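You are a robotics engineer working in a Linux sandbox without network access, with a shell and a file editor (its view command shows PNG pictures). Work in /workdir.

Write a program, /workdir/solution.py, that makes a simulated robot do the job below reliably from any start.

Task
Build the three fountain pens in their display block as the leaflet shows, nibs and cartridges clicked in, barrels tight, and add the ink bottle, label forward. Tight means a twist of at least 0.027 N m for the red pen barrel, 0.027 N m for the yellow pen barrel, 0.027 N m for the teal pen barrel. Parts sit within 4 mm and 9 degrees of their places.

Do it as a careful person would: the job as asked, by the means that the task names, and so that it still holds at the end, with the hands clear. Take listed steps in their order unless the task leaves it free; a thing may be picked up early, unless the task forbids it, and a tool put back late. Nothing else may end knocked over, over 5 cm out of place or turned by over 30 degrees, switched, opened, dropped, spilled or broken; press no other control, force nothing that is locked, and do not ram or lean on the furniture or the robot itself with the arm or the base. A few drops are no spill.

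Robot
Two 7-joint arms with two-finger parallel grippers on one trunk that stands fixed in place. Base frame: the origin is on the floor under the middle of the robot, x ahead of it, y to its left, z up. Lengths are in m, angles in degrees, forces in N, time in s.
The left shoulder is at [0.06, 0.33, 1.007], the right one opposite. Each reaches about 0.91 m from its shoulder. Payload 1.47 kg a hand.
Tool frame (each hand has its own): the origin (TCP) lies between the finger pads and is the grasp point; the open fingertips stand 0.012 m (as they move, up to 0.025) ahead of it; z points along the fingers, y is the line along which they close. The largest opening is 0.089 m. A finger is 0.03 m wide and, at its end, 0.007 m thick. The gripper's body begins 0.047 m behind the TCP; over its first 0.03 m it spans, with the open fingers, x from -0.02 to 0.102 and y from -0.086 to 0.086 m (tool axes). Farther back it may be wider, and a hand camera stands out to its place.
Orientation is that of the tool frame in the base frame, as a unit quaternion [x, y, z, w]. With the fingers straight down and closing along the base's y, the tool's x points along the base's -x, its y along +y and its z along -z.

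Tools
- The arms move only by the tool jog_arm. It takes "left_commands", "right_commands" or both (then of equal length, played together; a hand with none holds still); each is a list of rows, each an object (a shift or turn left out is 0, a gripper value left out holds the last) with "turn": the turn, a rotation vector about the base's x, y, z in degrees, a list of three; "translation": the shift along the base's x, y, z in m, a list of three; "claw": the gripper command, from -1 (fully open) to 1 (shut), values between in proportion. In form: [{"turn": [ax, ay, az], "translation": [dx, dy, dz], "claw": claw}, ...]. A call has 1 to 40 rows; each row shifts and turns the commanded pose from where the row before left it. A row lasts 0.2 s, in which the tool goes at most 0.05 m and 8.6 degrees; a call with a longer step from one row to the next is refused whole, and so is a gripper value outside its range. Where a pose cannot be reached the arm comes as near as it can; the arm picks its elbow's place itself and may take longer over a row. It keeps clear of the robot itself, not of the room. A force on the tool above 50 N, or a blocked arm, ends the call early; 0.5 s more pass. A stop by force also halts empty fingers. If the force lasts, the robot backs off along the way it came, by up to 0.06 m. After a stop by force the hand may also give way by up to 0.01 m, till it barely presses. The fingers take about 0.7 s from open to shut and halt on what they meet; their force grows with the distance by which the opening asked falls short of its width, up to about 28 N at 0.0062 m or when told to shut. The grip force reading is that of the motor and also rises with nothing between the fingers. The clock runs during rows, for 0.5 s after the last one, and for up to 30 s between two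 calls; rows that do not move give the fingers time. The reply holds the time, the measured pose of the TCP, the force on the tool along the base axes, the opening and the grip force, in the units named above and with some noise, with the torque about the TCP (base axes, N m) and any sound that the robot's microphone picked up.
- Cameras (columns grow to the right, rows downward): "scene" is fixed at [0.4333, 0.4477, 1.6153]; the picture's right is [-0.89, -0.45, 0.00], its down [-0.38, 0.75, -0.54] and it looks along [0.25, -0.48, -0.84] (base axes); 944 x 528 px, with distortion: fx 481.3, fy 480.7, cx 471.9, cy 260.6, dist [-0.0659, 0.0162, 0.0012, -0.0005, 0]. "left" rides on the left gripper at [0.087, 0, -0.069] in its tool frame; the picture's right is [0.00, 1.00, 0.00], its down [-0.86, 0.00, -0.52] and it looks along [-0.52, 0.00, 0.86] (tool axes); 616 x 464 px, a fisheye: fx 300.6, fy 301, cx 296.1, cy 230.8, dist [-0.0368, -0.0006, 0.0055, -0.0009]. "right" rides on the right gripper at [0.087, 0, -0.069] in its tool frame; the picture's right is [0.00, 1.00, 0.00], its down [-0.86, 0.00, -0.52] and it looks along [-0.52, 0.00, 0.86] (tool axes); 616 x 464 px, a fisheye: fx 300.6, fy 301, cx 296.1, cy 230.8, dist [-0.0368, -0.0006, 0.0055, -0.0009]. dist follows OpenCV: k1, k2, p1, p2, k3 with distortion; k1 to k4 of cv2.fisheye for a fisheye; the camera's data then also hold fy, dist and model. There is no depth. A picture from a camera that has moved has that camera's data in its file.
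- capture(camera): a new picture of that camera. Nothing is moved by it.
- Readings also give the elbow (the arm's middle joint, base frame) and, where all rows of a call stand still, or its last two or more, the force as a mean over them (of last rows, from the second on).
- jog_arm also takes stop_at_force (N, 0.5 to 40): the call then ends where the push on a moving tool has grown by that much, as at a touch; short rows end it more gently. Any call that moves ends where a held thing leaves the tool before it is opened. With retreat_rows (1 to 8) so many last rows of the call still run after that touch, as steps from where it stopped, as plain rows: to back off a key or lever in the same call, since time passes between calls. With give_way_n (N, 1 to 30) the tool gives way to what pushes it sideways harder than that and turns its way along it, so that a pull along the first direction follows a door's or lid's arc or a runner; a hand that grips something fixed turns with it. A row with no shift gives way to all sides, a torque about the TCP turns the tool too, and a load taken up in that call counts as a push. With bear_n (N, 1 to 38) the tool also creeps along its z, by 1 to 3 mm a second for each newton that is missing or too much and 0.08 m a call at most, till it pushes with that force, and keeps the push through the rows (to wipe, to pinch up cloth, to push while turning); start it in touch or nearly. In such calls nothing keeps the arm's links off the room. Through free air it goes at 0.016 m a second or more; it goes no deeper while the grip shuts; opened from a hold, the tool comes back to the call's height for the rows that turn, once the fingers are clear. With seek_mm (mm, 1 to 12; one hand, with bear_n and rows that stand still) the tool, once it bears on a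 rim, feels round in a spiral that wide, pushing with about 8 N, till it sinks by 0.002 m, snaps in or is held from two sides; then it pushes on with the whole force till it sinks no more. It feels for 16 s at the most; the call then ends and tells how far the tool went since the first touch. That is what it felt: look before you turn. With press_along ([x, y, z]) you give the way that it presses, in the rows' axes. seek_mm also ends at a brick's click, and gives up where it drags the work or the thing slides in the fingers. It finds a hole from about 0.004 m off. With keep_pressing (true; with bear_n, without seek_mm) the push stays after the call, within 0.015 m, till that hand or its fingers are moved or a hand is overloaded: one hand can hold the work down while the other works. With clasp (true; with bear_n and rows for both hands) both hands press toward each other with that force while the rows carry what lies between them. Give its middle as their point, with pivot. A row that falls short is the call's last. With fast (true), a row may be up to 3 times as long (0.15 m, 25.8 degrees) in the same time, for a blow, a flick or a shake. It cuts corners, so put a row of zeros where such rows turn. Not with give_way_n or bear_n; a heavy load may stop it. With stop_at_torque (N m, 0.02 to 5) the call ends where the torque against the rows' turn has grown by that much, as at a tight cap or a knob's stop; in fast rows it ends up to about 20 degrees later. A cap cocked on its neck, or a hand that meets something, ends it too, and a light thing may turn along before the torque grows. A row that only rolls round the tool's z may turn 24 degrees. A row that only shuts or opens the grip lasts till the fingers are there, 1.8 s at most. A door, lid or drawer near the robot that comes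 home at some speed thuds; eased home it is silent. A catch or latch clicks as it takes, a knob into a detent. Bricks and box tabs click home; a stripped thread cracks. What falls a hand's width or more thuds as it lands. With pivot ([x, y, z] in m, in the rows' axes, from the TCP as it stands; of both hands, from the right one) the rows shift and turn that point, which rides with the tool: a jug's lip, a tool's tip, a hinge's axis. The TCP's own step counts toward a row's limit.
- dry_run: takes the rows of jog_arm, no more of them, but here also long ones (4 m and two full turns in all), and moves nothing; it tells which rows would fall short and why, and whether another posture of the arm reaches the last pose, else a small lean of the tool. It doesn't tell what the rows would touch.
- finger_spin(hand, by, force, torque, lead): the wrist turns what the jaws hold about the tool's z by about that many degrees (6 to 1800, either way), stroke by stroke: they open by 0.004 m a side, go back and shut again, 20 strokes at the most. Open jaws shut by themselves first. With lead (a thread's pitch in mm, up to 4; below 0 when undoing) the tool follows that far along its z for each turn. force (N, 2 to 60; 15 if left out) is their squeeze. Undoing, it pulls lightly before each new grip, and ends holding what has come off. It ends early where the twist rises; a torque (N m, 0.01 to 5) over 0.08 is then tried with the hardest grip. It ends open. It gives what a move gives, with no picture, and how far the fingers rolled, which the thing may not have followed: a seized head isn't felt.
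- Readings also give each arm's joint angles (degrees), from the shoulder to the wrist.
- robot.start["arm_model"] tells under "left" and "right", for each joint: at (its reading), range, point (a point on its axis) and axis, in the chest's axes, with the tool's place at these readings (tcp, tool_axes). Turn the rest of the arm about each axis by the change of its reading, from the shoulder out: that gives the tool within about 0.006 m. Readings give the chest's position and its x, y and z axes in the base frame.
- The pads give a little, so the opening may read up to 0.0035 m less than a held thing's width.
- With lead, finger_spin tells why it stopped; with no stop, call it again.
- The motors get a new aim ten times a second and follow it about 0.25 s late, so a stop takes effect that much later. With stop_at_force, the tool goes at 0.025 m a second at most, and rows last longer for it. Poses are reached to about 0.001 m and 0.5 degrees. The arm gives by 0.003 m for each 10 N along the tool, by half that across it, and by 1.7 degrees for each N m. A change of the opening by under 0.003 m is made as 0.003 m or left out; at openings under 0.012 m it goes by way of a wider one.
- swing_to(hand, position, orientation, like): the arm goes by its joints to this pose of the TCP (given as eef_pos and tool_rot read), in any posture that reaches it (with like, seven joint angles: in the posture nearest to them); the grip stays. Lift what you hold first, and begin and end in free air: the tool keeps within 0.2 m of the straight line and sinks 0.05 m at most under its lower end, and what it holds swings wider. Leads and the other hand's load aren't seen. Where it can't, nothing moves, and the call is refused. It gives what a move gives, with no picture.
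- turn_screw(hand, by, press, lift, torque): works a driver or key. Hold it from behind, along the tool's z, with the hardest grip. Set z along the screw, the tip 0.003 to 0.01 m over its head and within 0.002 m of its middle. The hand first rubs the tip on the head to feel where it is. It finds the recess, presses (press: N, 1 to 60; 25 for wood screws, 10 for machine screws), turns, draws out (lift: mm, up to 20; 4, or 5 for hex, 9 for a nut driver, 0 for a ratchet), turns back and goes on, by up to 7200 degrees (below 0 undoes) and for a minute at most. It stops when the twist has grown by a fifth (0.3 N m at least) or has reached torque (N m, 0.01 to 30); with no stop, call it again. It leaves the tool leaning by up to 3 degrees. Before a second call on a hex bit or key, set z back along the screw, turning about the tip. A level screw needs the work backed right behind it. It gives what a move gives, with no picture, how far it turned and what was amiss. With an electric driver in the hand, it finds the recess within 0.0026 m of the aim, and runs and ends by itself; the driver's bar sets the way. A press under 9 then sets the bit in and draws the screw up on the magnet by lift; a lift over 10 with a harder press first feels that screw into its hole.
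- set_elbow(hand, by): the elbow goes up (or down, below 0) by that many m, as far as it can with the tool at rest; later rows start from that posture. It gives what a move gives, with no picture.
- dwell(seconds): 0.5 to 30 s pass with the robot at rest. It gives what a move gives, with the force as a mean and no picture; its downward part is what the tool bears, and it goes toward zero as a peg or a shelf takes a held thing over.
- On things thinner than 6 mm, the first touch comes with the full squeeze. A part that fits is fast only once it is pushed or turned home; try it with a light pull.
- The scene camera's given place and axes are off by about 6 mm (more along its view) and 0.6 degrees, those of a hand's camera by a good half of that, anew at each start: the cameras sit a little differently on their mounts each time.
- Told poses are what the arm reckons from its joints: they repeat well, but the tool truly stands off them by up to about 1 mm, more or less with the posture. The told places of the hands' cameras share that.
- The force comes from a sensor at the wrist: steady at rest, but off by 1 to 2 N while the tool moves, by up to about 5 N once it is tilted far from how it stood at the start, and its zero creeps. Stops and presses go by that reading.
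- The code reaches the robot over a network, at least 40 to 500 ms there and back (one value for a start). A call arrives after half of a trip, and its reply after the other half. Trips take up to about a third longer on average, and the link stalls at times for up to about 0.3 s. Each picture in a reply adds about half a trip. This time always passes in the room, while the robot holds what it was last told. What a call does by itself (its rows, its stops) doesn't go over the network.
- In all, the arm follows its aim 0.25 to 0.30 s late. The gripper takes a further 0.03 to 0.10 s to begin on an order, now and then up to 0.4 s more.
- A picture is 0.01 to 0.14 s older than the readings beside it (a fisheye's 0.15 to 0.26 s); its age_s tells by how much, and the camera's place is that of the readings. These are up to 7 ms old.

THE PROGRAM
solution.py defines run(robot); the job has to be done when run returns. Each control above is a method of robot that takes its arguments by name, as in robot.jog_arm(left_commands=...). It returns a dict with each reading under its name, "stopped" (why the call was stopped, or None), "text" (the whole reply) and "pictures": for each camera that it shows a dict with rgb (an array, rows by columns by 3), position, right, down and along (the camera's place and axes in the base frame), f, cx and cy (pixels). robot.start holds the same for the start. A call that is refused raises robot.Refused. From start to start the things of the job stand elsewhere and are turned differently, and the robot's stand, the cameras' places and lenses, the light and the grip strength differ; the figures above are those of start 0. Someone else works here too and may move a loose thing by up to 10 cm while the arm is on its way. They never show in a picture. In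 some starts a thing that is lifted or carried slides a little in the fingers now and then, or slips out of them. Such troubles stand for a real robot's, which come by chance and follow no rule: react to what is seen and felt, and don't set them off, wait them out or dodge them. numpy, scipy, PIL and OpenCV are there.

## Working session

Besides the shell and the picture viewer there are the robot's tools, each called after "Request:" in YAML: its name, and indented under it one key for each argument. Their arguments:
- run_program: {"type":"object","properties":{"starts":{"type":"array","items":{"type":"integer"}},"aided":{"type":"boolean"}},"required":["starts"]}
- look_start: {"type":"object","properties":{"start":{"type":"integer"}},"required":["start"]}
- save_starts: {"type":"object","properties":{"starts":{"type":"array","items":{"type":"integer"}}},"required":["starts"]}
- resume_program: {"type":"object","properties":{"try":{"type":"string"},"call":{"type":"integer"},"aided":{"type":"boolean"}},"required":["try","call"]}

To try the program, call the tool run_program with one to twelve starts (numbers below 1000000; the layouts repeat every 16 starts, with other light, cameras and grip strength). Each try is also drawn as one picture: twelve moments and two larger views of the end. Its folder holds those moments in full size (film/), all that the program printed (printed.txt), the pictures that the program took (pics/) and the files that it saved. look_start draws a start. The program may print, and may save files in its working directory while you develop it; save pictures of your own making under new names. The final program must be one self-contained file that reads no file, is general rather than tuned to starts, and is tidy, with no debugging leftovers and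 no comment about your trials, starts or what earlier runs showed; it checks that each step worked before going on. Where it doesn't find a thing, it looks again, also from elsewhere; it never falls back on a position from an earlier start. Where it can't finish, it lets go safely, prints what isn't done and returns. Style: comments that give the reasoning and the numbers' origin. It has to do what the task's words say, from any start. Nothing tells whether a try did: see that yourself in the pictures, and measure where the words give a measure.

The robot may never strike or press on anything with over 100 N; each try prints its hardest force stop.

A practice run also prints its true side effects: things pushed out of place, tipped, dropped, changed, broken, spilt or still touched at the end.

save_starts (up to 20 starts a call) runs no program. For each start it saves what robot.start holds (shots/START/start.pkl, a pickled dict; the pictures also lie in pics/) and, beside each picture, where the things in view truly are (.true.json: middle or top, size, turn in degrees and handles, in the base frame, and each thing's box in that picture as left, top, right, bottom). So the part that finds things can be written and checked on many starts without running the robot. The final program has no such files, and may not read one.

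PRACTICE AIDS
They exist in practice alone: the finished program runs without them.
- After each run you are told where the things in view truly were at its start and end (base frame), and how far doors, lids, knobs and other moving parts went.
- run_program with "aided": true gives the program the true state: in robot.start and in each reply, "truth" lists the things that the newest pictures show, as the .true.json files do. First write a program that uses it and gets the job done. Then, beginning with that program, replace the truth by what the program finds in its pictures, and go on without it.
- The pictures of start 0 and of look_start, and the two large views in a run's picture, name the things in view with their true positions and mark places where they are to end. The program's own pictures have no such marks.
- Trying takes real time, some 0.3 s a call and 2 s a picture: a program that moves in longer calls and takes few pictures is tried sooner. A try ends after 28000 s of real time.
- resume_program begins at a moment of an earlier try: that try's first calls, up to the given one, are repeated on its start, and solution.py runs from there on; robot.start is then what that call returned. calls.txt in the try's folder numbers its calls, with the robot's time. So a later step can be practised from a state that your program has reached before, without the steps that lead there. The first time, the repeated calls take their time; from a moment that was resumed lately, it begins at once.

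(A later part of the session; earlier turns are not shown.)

View /tmp/a.png

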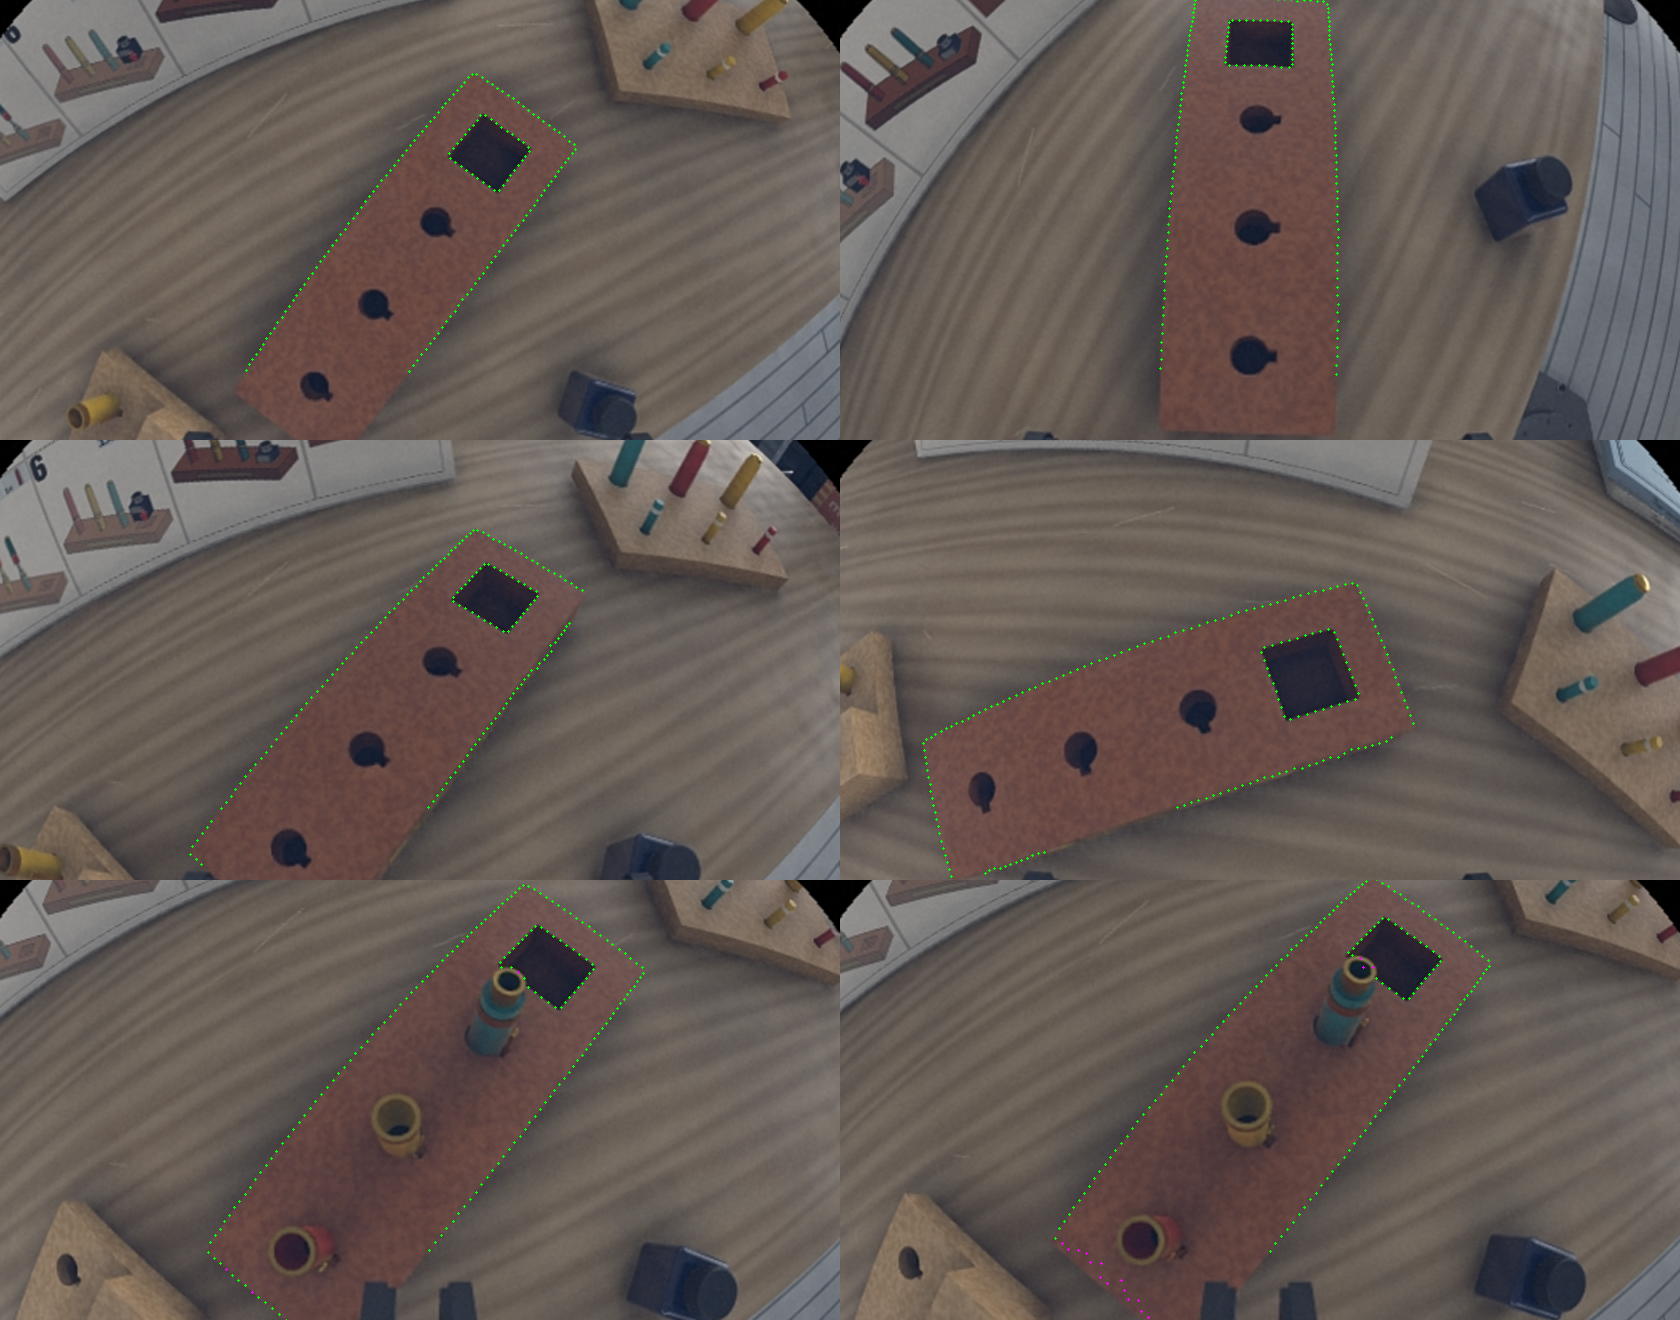

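```bash
cd /workdir; wc -l src/*.py; cat mk.sh; cat dev/ed.py; cat src/a_head.py
```

```text
   50 src/a_head.py
  167 src/b2_stray.py
  239 src/b_vision.py
  315 src/c_motion.py
  578 src/d_job.py
 1349 total
#!/bin/sh
cd /workdir; cat src/a_head.py src/b_vision.py src/b2_stray.py src/c_motion.py src/d_job.py > final.py
if [ "$1" = dev ]; then cat final.py dev/instrument.py $2 > solution.py; else cp final.py solution.py; fi
python3 -c "import ast;ast.parse(open('/workdir/solution.py').read())"
def sub(f,a,b):
    s=open(f).read();assert s.count(a)==1,(f,a,s.count(a));open(f,'w').write(s.replace(a,b))
def between(f,a,b,new):
    s=open(f).read();i=s.index(a);j=s.index(b,i) if b else len(s);open(f,'w').write(s[:i]+new+s[j:])
A,B,C,D=('/workdir/src/%s.py'%n for n in('a_head','b_vision','c_motion','d_job'));I='/workdir/dev/instrument.py'
"""Build three fountain pens in their display block and add the ink bottle.

The order is the leaflet's: caps, nibs, cartridges, barrels, bottle. The block, the two racks
and the bottle are found by fitting their outlines to the hand cameras' pictures, anew before
every grip and every insertion. The last millimetre of each insertion is found by touch.

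Lengths are in m, angles in degrees, forces in N. The things' sizes and the heights of their
rims and seats are measured ones; the figures of arms and cameras are from the robot's data.
"""
from collections import namedtuple
from contextlib import contextmanager, suppress
from copy import copy
from functools import cache
from itertools import permutations, product, takewhile

import cv2
import numpy as np
from scipy.spatial.transform import Rotation
from scipy.stats.qmc import Halton

UP = np.array([0.0, 0.0, 1.0])
TABLE = 0.74
CLEAR = 0.915  # a height above the finished pens


class Unfinished(Exception):
    """A step did not work; the message tells what was seen or felt."""


def heading(azimuth):
    """The level unit vector at this azimuth (degrees from the base's x)."""
    angle = np.radians(azimuth)
    return np.stack([np.cos(angle), np.sin(angle), 0 * angle], -1)


def at(point, z):
    return np.array([point[0], point[1], z])


def placed(pose, points):
    """Points given as (to the right, to the back, height) on a thing at pose (x, y, facing),
    in the base frame. Facing is the azimuth along which one looks at the thing's front."""
    axes = np.array([heading(pose[2] - 90), heading(pose[2]), UP])
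    return np.asarray(points, float) @ axes + at(pose, 0)


def unit(vectors):
    return vectors / np.linalg.norm(vectors, axis=-1, keepdims=True)
```

```bash
cd /workdir; cat src/b_vision.py
```

```text
# ---------------------------------------------------------------- seeing

# Weights on the logarithms of red, green and blue. Only differences between neighbouring
# spots are ever used, so exposure and colour cast cancel.
LIGHTER = np.array([1, 1, 1]) / 3
REDDER = np.array([1, -1, 0])
YELLOWER = np.array([0, 1, -1])
PEN_TINTS = {"red": REDDER / 0.6, "yellow": YELLOWER / 0.5, "teal": -REDDER / 0.5}


class View:
    """A hand camera's picture, with the gripper and the fisheye's black rim blanked out."""

    def __init__(self, picture, gap, mount, masked=True):
        self.lens, self.mount = picture, mount
        self.told_axes = np.array([picture[k] for k in ("right", "down", "along")])
        self.rgb = cv2.GaussianBlur(picture["rgb"].astype(np.float32), (0, 0), 0.7) + 2
        row, column = np.indices(self.rgb.shape[:2])
        x, y = (column - picture["cx"]) / picture["f"], (row - picture["cy"]) / picture["fy"]
        # The fingertips show from 0.06 rad below the axis on, their links spread from there.
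        gripper = (y > 0.06) & (abs(x) < 0.1 + 3.4 * gap + 2 * (y - 0.06) ** 2) | (y > 0.53)
        self.rgb[masked & gripper | (np.hypot(x, y) > 1.0)] = np.nan

    def position(self, mount=None):
        mount = self.mount if mount is None else mount
        return self.lens["position"] + mount[:3] @ self.told_axes

    def pixels(self, points, mount=None):
        """Project base frame points; mount is the camera's shift and turn from its told place."""
        mount = self.mount if mount is None else mount
        axes = Rotation.from_rotvec(mount[3:]).as_matrix() @ self.told_axes
        ray = (np.asarray(points) - self.position(mount)) @ axes.T
        aside = np.hypot(ray[..., 0], ray[..., 1]) + 1e-12
        angle = np.arctan2(aside, ray[..., 2])
        radius = angle * np.polyval([*self.lens["dist"][3::-1], 1], angle ** 2)
        return (ray[..., :2] * (radius / aside)[..., None] * [self.lens["f"], self.lens["fy"]]
                + [self.lens["cx"], self.lens["cy"]])

    def colours(self, pixels):
        """The colours at these pixels; NaN where the picture shows nothing of use."""
        return cv2.remap(self.rgb, np.atleast_3d(pixels).astype(np.float32),
                         None, cv2.INTER_LINEAR, borderValue=(np.nan,) * 3)


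def edge(start, end, contrast, spacing=0.004):
    """Samples of a straight edge that has its inside on the left: rows of (place, direction,
    contrast), the contrast scaled so that inside less outside is about 1."""
    start, end = np.array(start, float), np.array(end, float)
    length = np.linalg.norm(end - start)
    count = max(2, int(length / spacing))
    return [[start + (end - start) * (k + 0.5) / count, (end - start) / length, contrast] for k in range(count)]


def rectangle(left, right, front, back, heights, contrast, spacing=0.004):
    """The four edges (front, right, back, left) of a level rectangle, each at its own height."""
    corners = [(left, front), (right, front), (right, back), (left, back)]
    return [sample for k, z in enumerate(np.broadcast_to(heights, 4))
            for sample in edge((*corners[k], z), (*corners[(k + 1) % 4], z), contrast, spacing)]


def circle(centre, radius, contrast, angles=range(0, 360, 30)):
    return [[centre + radius * heading(a), heading(a + 90), contrast] for a in angles]


def silhouette(eye, length, width, top):
    """The heights of a box's outline: a side that the eye sees ends at the table, not at the top."""
    seen = [eye[1] < -width / 2, eye[0] > length / 2, eye[1] > width / 2, eye[0] < -length / 2]
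    return np.where(seen, TABLE, top)


class Block:
    name, size, middle, tint = "display block", (0.25, 0.08), 0.756, REDDER / 0.2
    area, least_tint, least_support = (0.5, 0.96, -0.3, 0.3), 0.2, 0.25
    sockets = {"red": -0.09, "yellow": -0.03, "teal": 0.03}
    pocket, top, floor = 0.085, 0.772, 0.750
    tops = [(0.04, top)]  # how far back it is how high

    @classmethod
    def outline(cls, eye):
        samples = rectangle(-0.125, 0.125, -0.04, 0.04, silhouette(eye, *cls.size, cls.top), cls.tint)
        hole = -LIGHTER / 0.7
        return samples + rectangle(cls.pocket - 0.0185, cls.pocket + 0.0185, -0.0185, 0.0185, cls.top, hole)


class FlatRack:
    name, size, middle, tint = "rack of barrels and cartridges", (0.18, 0.11), 0.76, YELLOWER / 0.12
    area, least_tint, least_support = (0.48, 0.92, -0.55, 0.0), 0.1, 0.3
    slots, tops = (-0.06, 0.0, 0.06), [(0.055, 0.76)]
    rim = (LIGHTER + 2 * YELLOWER + REDDER) / 0.5

    @classmethod
    def outline(cls, eye):
        return rectangle(-0.09, 0.09, -0.055, 0.055, 0.76, cls.rim)


class SteppedRack(FlatRack):
    name, middle = "rack of caps and nibs", 0.77
    area = (0.48, 0.92, 0.0, 0.55)
    step = -0.011
    tops = [(step, 0.79), (0.055, 0.76)]

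    @classmethod
    def outline(cls, eye):
        return (rectangle(-0.09, 0.09, -0.055, cls.step, 0.79, cls.rim)
                + edge((0.09, 0.01, 0.76), (0.09, 0.055, 0.76), cls.rim)
                + edge((0.09, 0.055, 0.76), (-0.09, 0.055, 0.76), cls.rim)
                + edge((-0.09, 0.055, 0.76), (-0.09, 0.01, 0.76), cls.rim))


class Bottle:
    name, size, middle, tint = "ink bottle", (0.035, 0.035), 0.77, -(YELLOWER + REDDER) / 0.65
    area, least_tint, least_support = (0.49, 0.85, -0.45, 0.15), 0.45, 0.45
    tops = [(0.0175, 0.801)]

    @classmethod
    def outline(cls, eye):
        return rectangle(-0.0172, 0.0172, -0.0172, 0.0172, 0.782, (cls.tint * 0.65 - LIGHTER) / 1.2, 0.002)


class Arc:
    """A stretch of a round part's rim, to find the part's axis by."""

    def __init__(self, z, radius, contrast, angles):
        self.samples = circle(z * UP, radius, contrast, angles)

    def outline(self, eye):
        return self.samples


def find_edges(view, thing, pose, reach):
    """For each sample of the outline, the best edge of the expected contrast within reach (m)
    across it: the sample's place on the thing, the edge's pixel, its normal and its weight."""
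    axes = placed((0, 0, pose[2]), np.eye(3))
    eye = axes @ (view.position() - at(pose, 0))
    places, directions, contrasts = np.array(thing.outline(eye)).transpose(1, 0, 2)
    pixels = view.pixels(placed(pose, places))
    along = view.pixels(placed(pose, places + 0.001 * directions)) - pixels
    inward = along[:, ::-1] * [1, -1] / np.linalg.norm(along, axis=1)[:, None]
    span = np.ceil(reach * view.lens["f"] / np.linalg.norm(eye - places.mean(0))) + 1
    offsets = np.arange(-span - 1, span + 1.1, 0.5)
    across = pixels[:, None] + offsets[:, None] * inward[:, None]
    # Three parallel profiles are averaged against grain and the wood's texture.
    sideways = inward[:, None, ::-1] * [1, -1]
    profile = np.mean([view.colours(across + k * sideways) for k in (-1.5, 0, 1.5)], 0)
    seen = np.isfinite(profile).all((1, 2))
    profile = profile[seen]
    rise = ((profile[:, 4:] - profile[:, :-4]) / profile.mean(1, keepdims=True) * contrasts[seen, None]).sum(2)
    best = rise[:, 1:-1].argmax(1) + 1
    before, peak, after = (rise[np.arange(len(rise)), best + k] for k in (-1, 0, 1))
    is_peak = (peak >= before) & (peak >= after)
    shift = offsets[best + 2] + 0.25 * (before - after) / np.minimum(before + after - 2 * peak, -1e-6) * is_peak
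    weight = np.clip(peak / 0.4, 0, 1) * is_peak
    return places[seen], pixels[seen] + shift[:, None] * inward[seen], inward[seen], weight, len(places)


def fit(views, thing, pose, reaches=(0.012, 0.006, 0.003, 0.0015), calibrate=False):
    """Draw the thing's outline onto the edges in the views; with calibrate, correct their
    camera's mount as well. Returns the pose and the share of the outline that lies on an edge."""
    scale = np.array([0.001, 0.001, 1] + [0.001] * 3 + [np.radians(0.1)] * 3)
    state = np.r_[pose, views[0].mount] / scale
    # Pull toward the first guess, in pixels per unit. The mount is off by some 2 mm and 0.2
    # degrees an axis; the pose is only kept from running along what a picture leaves open.
    guess, pull = np.r_[state[:3], np.zeros(6)], np.array([0.2] * 3 + [1.0] * 6)
    free = 9 if calibrate else 3

    def misses(values):
        values = values * scale
        return np.concatenate([((view.pixels(placed(values, places), values[3:]) - pixels) * normals).sum(1)
                               for view, (places, pixels, normals, *_) in zip(views, found)])

    for reach in reaches:
        found = [find_edges(view, thing, state[:3] * scale[:3], reach) for view in views]
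        strength = np.concatenate([edges[3] for edges in found])
        if strength.sum() < 4:
            return pose, 0
        for outlier in (1000, 500, 300, 300):  # Gauss-Newton steps, ever harder on stray edges
            miss = misses(state)
            weight = strength / np.hypot(1, miss / (outlier * reach))
            slopes = np.array([misses(state + 0.1 * step) - miss for step in np.eye(9)[:free]]).T / 0.1
            state[:free] -= np.linalg.lstsq(np.r_[weight[:, None] * slopes, np.diag(pull[:free])],
                                            np.r_[weight * miss, (pull * (state - guess))[:free]], rcond=None)[0]
        views[0].mount[:] = state[3:] * scale[3:]
    return state[:3] * scale[:3], ((abs(misses(state)) < 1) & (strength > 0.4)).sum() / sum(edges[4] for edges in found)


def search(view, thing, cell=0.004):
    """Look all over an area (x from, to, y from, to) for a patch of the thing's size and tint,
    and fit its outline to the likeliest ones. Returns the best pose and its support."""
    x, y = np.meshgrid(np.arange(*thing.area[:2], cell), np.arange(*thing.area[2:], cell), indexing="ij")
    tint = np.log(view.colours(view.pixels(np.stack([x, y, 0 * x + thing.middle], -1)))) @ thing.tint
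    seen = np.isfinite(tint).astype(float)
    tint = np.nan_to_num(np.clip(tint - np.nanmedian(tint), 0, 1))

    def mean(mask):
        total, count = (cv2.filter2D(a, -1, mask / mask.sum(), borderType=cv2.BORDER_CONSTANT) for a in (tint, seen))
        return np.where(count > 0.25, total / np.maximum(count, 0.25), np.nan)

    offsets = np.stack(np.meshgrid(*[np.arange(-0.16, 0.161, cell)] * 2, indexing="ij"), -1)
    facings, scores = np.arange(-60, 61, 5), []
    for facing in facings:
        along = abs(offsets @ heading(facing - 90)[:2]) - thing.size[0] / 2
        across = abs(offsets @ heading(facing)[:2]) - thing.size[1] / 2
        outside = np.maximum(along, across)
        scores.append(mean(outside < 0) - mean((outside > 0.004) & (outside < 0.02)))
    scores = np.nan_to_num(scores)
    best = (None, 0)
    for _ in range(4):
        k, i, j = np.unravel_index(scores.argmax(), scores.shape)
        if scores[k, i, j] < thing.least_tint:
            break
        pose, support = fit([view], thing, np.array([x[i, j], y[i, j], facings[k]]))
        best = max(best, (pose, support), key=lambda result: result[1])
        scores[max(k - 2, 0):k + 3, np.hypot(x - x[i, j], y - y[i, j]) < 0.02] = 0
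    return best


def name_colours(view, feet, bottom, top, radius):
    """The colours of three upright parts, one of each, from their near sides between the heights
    bottom and top; None if the best order does not stand out (it leads by 1 when lit well)."""
    seen = []
    for foot in feet:
        x, y, _ = view.position() - foot
        side = radius * heading(np.degrees(np.arctan2(y, x)) + np.linspace(-50, 50, 7))
        spots = np.linspace(at(foot, bottom), at(foot, top), 8)[:, None] + side
        seen.append(np.log(view.colours(view.pixels(spots))).mean((0, 1)))
    scores = {order: sum(PEN_TINTS[name] @ colour for name, colour in zip(order, seen))
              for order in permutations(PEN_TINTS)}
    best, second = sorted(scores, key=scores.get, reverse=True)[:2]
    return best if scores[best] - scores[second] > 0.4 else None


def shows_label(view, pose, foot):
    """Whether the bottle's front has the white label on its upper half. Bare glass mirrors the
    table and may be as light, but is even; under a label it is darker by 0.4 in blue."""
    spots = [[(right, -0.0175, foot + z) for right in np.linspace(-0.01, 0.01, 9)] for z in (0.03, 0.008)]
    upper, lower = np.log(view.colours(view.pixels(placed(pose, spots)))[..., 2]).mean(1)
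    return upper - lower > 0.2
```

```bash
cd /workdir; cat src/b2_stray.py; cat src/c_motion.py
```

```text
# ---------------------------------------------------------------- seeing a part that has got away

# The paints against the table, as (lighter, redder, yellower). Lightness goes with the light and
# with glints, so it counts for less than the tints.
PAINTS = {"red": (0, 0.57, -0.17), "yellow": (0.3, 0.09, 0.55), "teal": (0, -0.78, -0.12),
          "gold": (0, 0.05, 0.22), "white": (0.54, -0.07, -0.05), "black": (-0.47, -0.22, -0.27)}
PAINT_AXES, PAINT_WEIGHTS = np.array([LIGHTER, REDDER, YELLOWER]).T, np.array([0.35, 1, 1])


class Relief:
    """How high the things on the table stand, on a grid: their tops, and the floors of their holes."""
    cell, origin = 0.002, np.array([0.2, -0.8])

    def __init__(self, poses):
        self.grid = self.origin + self.cell * np.indices((450, 800)).transpose(1, 2, 0)
        # The leaflet and the furniture beside the table are not looked at; they count as walls.
        self.tops = np.where((self.grid[..., 0] > 0.93) | (abs(self.grid[..., 1]) > 0.6), 2.0, TABLE)
        for thing, pose in poses.items():
            right, back = ((self.grid - pose[:2]) @ heading(pose[2] + turn)[:2] for turn in (-90, 0))
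            for behind, top in thing.tops:
                inside = (abs(right) < thing.size[0] / 2) & (back > -thing.size[1] / 2) & (back < behind)
                self.tops[inside] = np.maximum(self.tops[inside], top)
        self.floors, self.posts = self.tops.copy(), []

    def add(self, point, radius, hole=False):
        """Add an upright part that has its top at this point, or a hole that has its floor there."""
        inside = np.linalg.norm(self.grid - point[:2], axis=2) < radius
        self.floors[inside] = point[2]
        if not hole:
            self.tops[inside] = point[2]
            self.posts.append(point)

    def without_posts(self, view):
        """The view with the upright parts blanked out, since they look like the one that is sought."""
        view, blank = copy(view), np.zeros(view.rgb.shape[:2])
        for top in self.posts:
            for point in np.linspace(at(top, 0.765), top - 0.003 * UP, 30):
                radius = 0.011 * view.lens["f"] / np.linalg.norm(point - view.position())
                cv2.circle(blank, view.pixels(point).astype(int), int(radius), np.nan, cv2.FILLED)
        view.rgb = view.rgb + blank[..., None].astype(np.float32)
        return view

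    def above(self, points, floors=False):
        cells = np.clip((points[..., :2] - self.origin) / self.cell + 0.5, 0, np.subtract(self.tops.shape, 1))
        heights = self.floors if floors else self.tops
        return points[..., 2] - heights[cells[..., 0].astype(int), cells[..., 1].astype(int)]


@cache
def sketches(part, colour, count=400, margin=0.004):
    """How a part looks from 0, 10, ... 180 degrees off its axis: points on it and in a margin round
    it, as (along the axis from its middle, toward the eye, sideways), and their paints."""
    ends, radii, names = map(np.array, zip(*part.bands))
    shaded = 0.3 * np.array(PAINTS[colour]) + (-1, -0.15, -0.25)
    paints = np.array([*(PAINTS[name or colour] for name in names), shaded, (0, 0, 0)]) * PAINT_WEIGHTS
    half, reach = part.length / 2, part.length / 2 + 0.01
    # Rays are cast through evenly scattered spots, each to where it meets the part or comes nearest.
    spots = (2 * Halton(2, seed=0).random(30 * count) - 1) * reach
    up, side = spots[abs(spots[:, 1]) < radii.max() + margin].T[..., None]
    depth, results = np.arange(reach, -reach, -0.0005), []
    for angle in np.radians(range(0, 181, 10)):
        along, near = up * np.sin(angle) + depth * np.cos(angle), depth * np.sin(angle) - up * np.cos(angle)
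        band, radius = np.searchsorted(ends[:-1], along + half), np.hypot(near, side)
        outside = np.maximum(np.maximum(radius - radii[band], abs(along) - half), 0)
        mouth = (part.mouth * along > half - 0.001) & (radius < 0.78 * radii[band])
        met = np.arange(len(up)), outside.argmin(1)
        paint = paints[np.select([outside > 0, mouth], [-1, -2], band)[met]]
        results.append(np.c_[along[met], near[met], side, paint][outside[met] < margin][:count])
    return np.array(results)


def likeness(views, relief, part, colour, middles, axes, count):
    """For rows of middles and axes, how well the views correlate with so many points of the sketches
    of a part that lies so; 1 at best."""
    score = 0
    for view in views:
        eye = unit(view.position() - middles)
        side = unit(np.cross(axes, eye))
        angles = np.degrees(np.arccos((axes * eye).sum(1)))
        sketch = sketches(part, colour)[(angles / 10).round().astype(int), :count]
        points = middles[:, None] + sketch[..., :3] @ np.stack([axes, np.cross(side, axes), side], 1)
        seen = np.log(view.colours(view.pixels(points))) @ PAINT_AXES * PAINT_WEIGHTS
        # What is down a hole does not show.
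        shows = np.isfinite(seen[..., :1]) & (relief.above(middles[:, None] + sketch[..., :1] * axes[:, None]) > -0.002)[..., None]
        seen, expected = (shows * (paints - (shows * paints).sum(1, keepdims=True) / (shows.sum(1, keepdims=True) + 1e-9))
                          for paints in (np.nan_to_num(seen), sketch[..., 3:]))
        # The floors keep faint patterns, and small scraps of the sketch, from counting in full.
        floor = sketch[..., 3:].var(1).sum(1) * count
        score += (seen * expected).sum((1, 2)) / np.sqrt(((seen ** 2).sum((1, 2)) + 0.1 * floor)
                                                         * ((expected ** 2).sum((1, 2)) + 0.1 * floor))
    return score / len(views)


def misfit(relief, part, middles, axes):
    """How far a part that lies so is sunk into the things, or floats over them."""
    ends, radii, _ = zip(*part.bands)
    along = np.linspace(0, part.length, 12)
    sag = np.array(radii)[np.searchsorted(ends[:-1], along)] * np.hypot(axes[:, :1], axes[:, 1:2])
    keel = middles[:, None] + (along - part.length / 2)[:, None] * axes[:, None] - sag[..., None] * UP
    return np.maximum(relief.above(keel).min(1), -relief.above(keel, floors=True).min(1))


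def coloured_spots(views, relief, colour, count=6):
    """The places over the table, outside the known things, at which all views show most of a small
    patch of this colour."""
    grid = np.mgrid[0.5:0.92:0.004, -0.6:0.6:0.004, TABLE + 0.005:0.88:0.006].reshape(3, -1).T
    grid = grid[relief.above(grid) > 0]
    votes = np.zeros(len(grid))
    for view in views:
        tint = np.log(view.rgb) @ PEN_TINTS[colour]
        tint = np.nan_to_num(tint, nan=np.nanmedian(tint))
        patches = cv2.morphologyEx(tint, cv2.MORPH_TOPHAT, np.ones((35, 35))) * np.isfinite(view.rgb[..., 0])
        column, row = view.pixels(grid).round().astype(int).T
        votes += np.clip(patches[np.clip(row, 0, len(tint) - 1), np.clip(column, 0, tint.shape[1] - 1)], 0, 1) ** 0.5
    for _ in range(count):
        spot = grid[votes.argmax()]
        votes[np.linalg.norm(grid - spot, axis=1) < 0.03] = 0
        yield spot


def find_stray(views, relief, part, colour, homes):
    """The likeness, the middle and the axis (from foot to top) of a part that may lie any way.
    Random poses through each coloured spot are drawn, then ever nearer ones round the best.
    The pens are blanked out for that, so it is also tried upright with its middle at the homes."""
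    random, blanked = np.random.default_rng(0), [relief.without_posts(view) for view in views]

    def refine(views, middles, axes, spreads, count):
        for spread in spreads:
            draws = max(len(middles), 300)
            middles = random.normal(np.resize(middles, (draws, 3)), spread)
            axes = unit(random.normal(np.resize(axes, (draws, 3)), 3 * spread / part.length))
            scores = (likeness(views, relief, part, colour, middles, axes, count)
                      - 30 * np.maximum(misfit(relief, part, middles, axes) - 0.001 - spread, 0))
            order = scores.argsort()[::-1][:15]
            middles, axes = middles[order], axes[order]
        return scores.max(), middles[0], axes[0]

    rough, fine, results = 0.003 * 0.8 ** np.arange(5), 0.002 * 0.75 ** np.arange(7), []
    for spot in coloured_spots(blanked, relief, colour):
        # Most parts come to rest level or upright.
        axes = unit(random.normal(size=(3000, 3)) * np.repeat([[1, 1, 0.05], [1, 1, 1], [0.03, 0.03, 1]], 1000, 0))
        results.append(refine(blanked, spot + random.uniform(-0.4, 0.4, (3000, 1)) * part.length * axes, axes, rough, 60))
    # The ends look much alike, so the likeliest poses are tried both ways round.
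    results.sort(key=lambda result: -result[0])
    results = [refine(blanked, middle, way * axis, fine, 400) for _, middle, axis in results[:2] for way in (1, -1)]
    for home in homes:
        score, middle, axis = refine(views, home, UP, fine, 400)
        if np.linalg.norm((middle - home)[:2]) < 0.005:
            results.append((score + 0.04, middle, axis))  # in a near tie, this is the likelier way
    return max(results, key=lambda result: result[0])


def shows_clip(view, foot, colour):
    """Whether an upright cap's clip faces the eye. Only within some 22 degrees of that is it a stripe
    with the cap's paint on both sides."""
    x, y, _ = view.position() - foot
    toward, across = np.degrees(np.arctan2(y, x)), np.arange(-0.014, 0.0141, 0.0005)
    spots = (np.linspace(at(foot, 0.78), at(foot, 0.793), 14)[:, None] + 0.009 * heading(toward)
             + across[:, None] * heading(toward + 90))
    # The gold mirrors the block, so the stripe is brown; it dulls the paint by a quarter or more.
    contrast = (np.array(PAINTS[colour]) - (0, 0.2, 0.3)) * (0, 1, 1)
    paint = np.log(view.colours(view.pixels(spots))).mean(0) @ PAINT_AXES @ contrast
    paint = np.maximum(paint - paint[[0, -1]].max(), 0)
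    filled = np.minimum(np.maximum.accumulate(paint), np.maximum.accumulate(paint[::-1])[::-1])
    return (filled - paint).max() > 0.15 * paint.max()


# ---------------------------------------------------------------- moving

OPENING = 0.0888
# Points in the tool's axes. The hand always leans, so that it passes over the neighbouring
# parts, and pinches with the lower corner of its pads; all moves are moves of that corner.
CORNER = np.array([-0.015, 0, 0.0243])
CAMERA = np.array([0.087, 0, -0.069])
WRIST = np.array([-0.076, 0, -0.247])
# Joint angles with elbow up and wrist straight, far from every joint's limit.
EASY_POSTURE = [5, -9, 0, 125, 0, 44, 0]
PAUSE = [{}]  # a row of zeros: the arm lags its aim by a row and would cut corners without it


def stance(azimuth, lean):
    """The tool's orientation with the fingers pointing this far from straight down toward
    this azimuth, and closing level."""
    lean = np.radians(lean)
    x = np.cos(lean) * heading(azimuth) + np.sin(lean) * UP
    z = np.sin(lean) * heading(azimuth) - np.cos(lean) * UP
    return Rotation.from_matrix(np.array([x, np.cross(z, x), z]).T)


def retreat(gap):
    """How far the fingertips have drawn back at this opening; 0.013 m when they are wide open."""
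    return 0.013 * (gap / OPENING) ** 2


@cache
def hand_points(gap):
    """Points about 0.008 m apart that fill the hand, in the tool's axes and from the corner."""
    # Cross sections as (z, x from, x to, half the width), taken from one hand's pictures of the other.
    body = [(-0.28, -0.125, -0.02, 0.05), (-0.16, -0.055, 0.045, 0.05), (-0.08, -0.05, 0.035, 0.053),
            (-0.075, -0.025, 0.035, 0.053), (-0.046, -0.022, 0.03, 0.053)]
    camera = [(-0.13, 0.03, 0.06, 0.01), (-0.09, 0.05, 0.112, 0.02), (-0.05, 0.068, 0.102, 0.02)]
    fingers = [(z - retreat(gap), -0.015, 0.015, gap / 2 + thick) for z, thick in (
        (-0.07, 0.042), (-0.034, 0.038), (-0.014, 0.018), (0.012, 0.013), (CORNER[2], 0.007))]
    points = []
    for sections in map(np.array, (body, camera, fingers)):
        for z in np.union1d(sections[:, 0], np.arange(*sections[[0, -1], 0], 0.008)):
            back, front, half = (np.interp(z, sections[:, 0], column) for column in sections.T[1:])
            points += product(np.linspace(back, front, 2 + int((front - back) / 0.008)),
                              np.linspace(-half, half, 2 + int(half / 0.004)), [z])
    return np.array(points) - CORNER


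def claw(gap):
    """A row that opens or shuts the fingers to this gap."""
    return [{"claw": 1 - 2 * gap / OPENING}]


class Arm:
    """One arm, the aim that it was last given, and the correction of its camera's mount."""

    def __init__(self, robot, hand):
        self.robot, self.hand = robot, hand
        self.side = 1 if hand == "left" else -1
        self.shoulder = np.array([0.06, 0.33 * self.side, 1.007])
        self.home = np.array([0.555, 0.3 * self.side, 0.995])
        self.mount = np.zeros(6)
        self.hold = 0.0  # how far the foot of what it holds hangs below the corner
        self.read(robot.start)
        self.aim_here()

    def read(self, reply):
        self.rotation = Rotation.from_quat(reply[f"{self.hand}_tool_rot"])
        self.point = reply[f"{self.hand}_eef_pos"] + self.rotation.apply(CORNER)
        self.force = np.array(reply[f"{self.hand}_contact_force"])
        torque = reply[f"{self.hand}_ft_torque"] - np.cross(self.rotation.apply(CORNER), self.force)
        self.twist = torque[2]  # about the upright through the corner
        self.gap, self.squeeze = reply[f"{self.hand}_finger_gap"], reply[f"{self.hand}_grasp_force"]
        self.joints = np.array(reply[f"{self.hand}_joint angles"])

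    def aim_here(self):
        self.aim, self.aim_rotation, self.owed = self.point, self.rotation, np.zeros(3)

    @property
    def foot(self):
        return self.point[2] - self.hold

    def bearing(self, point):
        return np.degrees(np.arctan2(point[1] - self.shoulder[1], point[0] - self.shoulder[0]))

    def reaches(self, point, azimuth, lean):
        """Up to 0.63 m from shoulder to wrist the elbow is still bent and the arm follows well."""
        wrist = point + stance(azimuth, lean).apply(WRIST - CORNER)
        return np.linalg.norm(wrist - self.shoulder) < 0.63

    def rows(self, point, rotation=None, step=0.04, turn_step=8):
        """Rows that take the corner straight from the last aim to this one."""
        start, first = self.aim, self.aim_rotation
        self.aim, self.aim_rotation = point, first if rotation is None else rotation
        turn = (self.aim_rotation * first.inv()).as_rotvec(degrees=True)
        count = 1 + int(max(np.linalg.norm(point - start) / step, np.linalg.norm(turn) / turn_step) - 1e-6)
        shares = np.linspace(0, 1, count + 1)[:, None]
        turned = Rotation.from_rotvec(shares * turn, degrees=True) * first
        rows = []
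        for shift in np.diff(start + shares * (point - start) - turned.apply(CORNER), axis=0):
            # The robot rounds each shift to 0.1 mm; the remainder goes into the next row.
            rounded = (shift + self.owed).round(4)
            self.owed = self.owed + shift - rounded
            rows.append({"translation": rounded.tolist(), "turn": (turn / count).tolist()})
        return rows

    def could_follow(self, *poses):
        """Whether the arm could go through these poses from the posture that it has."""
        twin = copy(self)
        rows = [row for pose in poses for row in twin.rows(*pose, step=0.05, turn_step=20)]
        return "fall short" not in self.robot.dry_run(**{f"{self.hand}_commands": rows})["text"]

    def fits(self, relief, point, azimuth, lean, gap):
        """Whether the hand gets from its home to this pose and, but for its very tips, meets nothing.
        The other hand waits at home, from 0.21 m beyond the middle on."""
        if not self.reaches(point, azimuth, lean):
            return False
        hand = point + stance(azimuth, lean).apply(hand_points(round(gap, 3)))
        return (relief.above(hand).min() > -0.003 and (hand[:, 1] * self.side).min() > -0.16
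                and self.could_follow((at(point, self.home[2]), stance(azimuth, lean)), (point, None)))

    def play(self, rows, **stops):
        """Play rows, in calls of at most 40, until one of the calls is stopped."""
        for first in range(0, len(rows), 40):
            reply = self.robot.jog_arm(**{f"{self.hand}_commands": rows[first:first + 40]}, **stops)
            self.read(reply)
            if reply["stopped"]:
                break
        return reply

    def move(self, rows, exact=True):
        """Play rows through free air. Unless the pose is only one to look from, it must be reached."""
        stopped = self.play(rows)["stopped"]
        if not stopped and np.linalg.norm(self.point - self.aim) > 0.002:
            stopped = self.play(2 * PAUSE)["stopped"]  # it may only be late
        if stopped or np.linalg.norm(self.point - self.aim) > 0.003:
            self.aim_here()
            if stopped or exact:
                raise Unfinished(stopped or f"the {self.hand} hand fell short")
        # Rows are relative, so the aim is eased toward the readings lest the two drift apart;
        # eased only, as a single pose is off by some 0.5 mm.
        self.aim = self.aim + 0.3 * (self.point - self.aim)
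        astray = (self.rotation * self.aim_rotation.inv()).as_rotvec()
        self.aim_rotation = Rotation.from_rotvec(0.3 * astray) * self.aim_rotation

    def over(self, point, rotation, clear=0.0, exact=True):
        """Go up, across and down to a pose, crossing with the held part's foot at clear or higher."""
        z = max(self.aim[2], point[2], clear + self.hold)
        rows = self.rows(at(self.aim, z), step=0.03) + PAUSE if z > self.aim[2] + 0.003 else []
        rows += self.rows(at(point, z), rotation)
        self.move(rows + (PAUSE + self.rows(point, step=0.03) if z > point[2] + 0.001 else []), exact)

    def feel(self, foot, force=2.5):
        """Go down till the foot is at this height; tells whether it touched something first."""
        rows = self.rows(at(self.aim, foot + self.hold), step=0.004)
        touched = bool(self.play(rows, stop_at_force=force)["stopped"])
        if touched:
            self.aim = at(self.aim, self.point[2] - 0.0005)
        return touched

    def release(self, gap):
        self.play(claw(gap))
        self.hold = 0.0

    def stand_off(self, target, azimuth, lean, height, clear):
        """Go where the camera has the target 11 degrees above its axis, clear of the fingers.
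        The axis is tilted 31 degrees from the fingers, hence the 20."""
        eye = stance(azimuth, lean).apply(CAMERA - CORNER)
        ahead = (height + eye[2] - target[2]) * np.tan(np.radians(lean - 20))
        point = at(target - eye - ahead * heading(azimuth), height)
        self.over(point, stance(azimuth, lean), clear, exact=False)

    def look(self):
        picture = self.robot.capture(camera=self.hand)["pictures"][self.hand]
        return View(picture, self.gap, self.mount)

    def swing_home(self):
        rotation = stance(0, 20)
        with suppress(self.robot.Refused):  # then the arm goes on in the posture that it has
            self.read(self.robot.swing_to(hand=self.hand, like=EASY_POSTURE,
                                          position=(self.home - rotation.apply(CORNER)).tolist(),
                                          orientation=rotation.as_quat().tolist()))
            self.aim_here()

    def go_home(self):
        """Draw back to the arm's own side. The joints drift into twisted postures from move to
        move and would end at their limits, so here they are brought back."""
        if np.linalg.norm(self.point - self.home) > 0.01:
            with suppress(Unfinished):
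                # Far out the arm cannot rise much, so the rest of the height is gained on the way.
                rise = self.rows(at(self.aim, max(self.aim[2], CLEAR + self.hold)), step=0.03)
                self.move(rise + PAUSE + self.rows(self.home, stance(0, 20)))
        if abs(self.joints - EASY_POSTURE).max() > 25:
            self.swing_home()

    @contextmanager
    def carrying(self):
        """Where the carrying fails with the thing still in hand, set it down where it was taken."""
        point, rotation = self.aim, self.aim_rotation
        try:
            yield
        except Unfinished:
            if self.hold and self.gap > 0.004:
                self.aim_here()
                self.go_home()
                self.over(point + 0.03 * UP, rotation)
                self.feel(point[2] - self.hold)
            raise


def take(arm, foot, rotation, pinch, length, width):
    """Come down with open fingers around an upright thing, and pinch it so far above its foot."""
    arm.over(foot + (length + 0.006) * UP, rotation)
    if arm.feel(foot[2] + pinch, force=4):
        raise Unfinished("the fingers met something on the way down")
    arm.play(claw(0))
    if abs(arm.gap - width) > 0.003:
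        raise Unfinished("it was not between the fingers")
    arm.hold = arm.point[2] - foot[2]


def peck(arm, aim, rim, inside, goal, play, tries=80):
    """Lower the held part at aim toward the height goal; tells whether its foot got below inside.
    After a touch it is lifted over the rim and tried beside, since dragged along it would take
    the loose work with it. play is how far from the hole's middle the part still goes in."""
    offsets = np.mgrid[-4:4.1:0.2, -4:4.1:0.2, 0:1].reshape(3, -1).T / 1000
    misses = []
    for _ in range(tries):
        asked, touched = arm.aim, arm.feel(goal)
        if arm.gap < 0.004:
            raise Unfinished("it slipped from the fingers")
        if not touched or arm.foot < inside:
            return True
        if 0.001 < arm.foot - rim < 0.006:  # it met the rim early, so it has slid down in the fingers
            arm.hold += arm.foot - rim - 0.0005
        # Each miss makes the hole less likely where the hand was and, less so, where it was sent.
        # Sight is mostly good to 1 mm, but a part that has tipped in the fingers adds up to 3 mm.
        misses += [(arm.point, 0.75), (at(asked, arm.point[2]), 0.25)]
        odds = (1 + (offsets ** 2).sum(1) / 0.002 ** 2) ** -2
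        for point, weight in misses:
            if point[2] - arm.hold >= inside:
                odds *= 1 - weight * np.exp(-((offsets - at(point - aim, 0)) ** 2).sum(1) / (2 * play ** 2))
        lifted = max(arm.foot, rim) + 0.005 + arm.hold
        arm.move(arm.rows(at(arm.aim, lifted), step=0.01) + PAUSE
                 + arm.rows(at(aim + offsets[odds.argmax()], lifted)))
    return False


def click(arm):
    """Push the held part down, some 5 N more each time; tells whether it snapped in. Pushed
    straight it takes 9 to 15 N; if it holds out, it is let go to right itself, and taken anew."""
    forward = unit(at(arm.rotation.apply(UP), 0))
    for most in (16, 21, 26, 26):
        start, snapped = arm.point, False
        for _ in range(9):
            # A leaning hand gives way forward under the load; that is taken back to push straight.
            astray = 0.7 * at(arm.point - start, 0) + 0.001 * forward
            reply = arm.play(arm.rows(arm.aim - astray - 0.006 * UP, step=0.003))
            snapped = "snap" in reply["text"]
            if snapped or reply["stopped"] or arm.force[2] > most:
                break
            if start[2] - arm.point[2] > 0.012:  # the click is 0.004 m deep
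                raise Unfinished("there is nothing under it")
        arm.play(arm.rows(at(start, arm.point[2] + 0.0003), step=0.006))
        if snapped:
            return True
        arm.play(claw(0.02) + claw(0))
    return False


def sink_cap(arm, socket, azimuths, lean):
    """Turn the held cap, its foot in the socket, from one azimuth to the next and try it at each; tells
    whether it went down. It is turned lifted, so that it cannot take the block along."""
    offset, feet = arm.aim_rotation.inv().apply(at(arm.aim - socket, 0)), {}

    def sinks(azimuth, force):
        lifted, rotation = arm.aim[2] + 0.003, stance(azimuth, lean)
        arm.move(arm.rows(at(arm.aim, lifted)) + PAUSE
                 + arm.rows(at(socket + rotation.apply(offset), lifted), rotation), exact=False)
        touched = arm.feel(Block.floor + 0.005, force)
        if arm.gap < 0.004:
            raise Unfinished("it slipped from the fingers")
        feet[azimuth] = arm.foot
        return not touched or arm.foot < Block.floor + 0.008

    # Into a corner of the socket the clip goes only if the cap gives way by 1 mm. Held, it may
    # merely dip there, and then needs a firmer push or to be let go.
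    return any(sinks(azimuth, 2.5) for azimuth in azimuths) or sinks(min(feet, key=feet.get), 6)


def screw_down(arm, axis, azimuth, half, lean):
    """Turn a barrel clockwise about its axis, by strokes of the whole hand from half to the one
    side of this azimuth to half to the other; tells whether it got tight."""
    # The thread is three turns of 1.6 mm; 70 degrees more take up the play and wind up the pads.
    needed = int(np.ceil((3 * 360 + 70) / (2 * half)))
    asked, tight = BARREL.width - 0.0032, False
    for stroke in range(1, needed + 9):
        point = axis - min(0.005, 0.0016 * (stroke - 1) * 2 * half / 360) * UP
        arm.move(arm.rows(point, stance(azimuth + half, lean)))
        arm.play(claw(asked) + arm.rows(point - 0.0004 * UP, stance(azimuth - half, lean)) + 3 * PAUSE)
        if arm.gap < 0.0145:
            raise Unfinished("there is no barrel between the fingers")
        # Squeezing with 11 to 16 N, the pads slip at 0.07 to 0.13 N m: well above tight, and too
        # little to turn the block. Grippers differ, so the gap is led by the force (4.5 N a mm).
        asked += 0.7 * (arm.squeeze - np.clip(12 + stroke - needed, 11, 16)) / 4500
        # The sensor's zero creeps and is off while the hand moves, so the twist is what goes at
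        # rest when the fingers open. That is good to 0.02 N m, hence 0.05 for the 0.027 asked.
        wound = arm.twist
        arm.play(claw(0.028) + 3 * PAUSE)
        tight = stroke >= needed and wound - arm.twist > 0.05
        if tight:
            break
    # The pen has gone along till its clip is wedged in the notch, and turns back freely.
    arm.play(claw(asked) + 3 * PAUSE + arm.rows(arm.aim, stance(azimuth - half + 4, lean)) + PAUSE)
    arm.release(0.028)
    return tight
```

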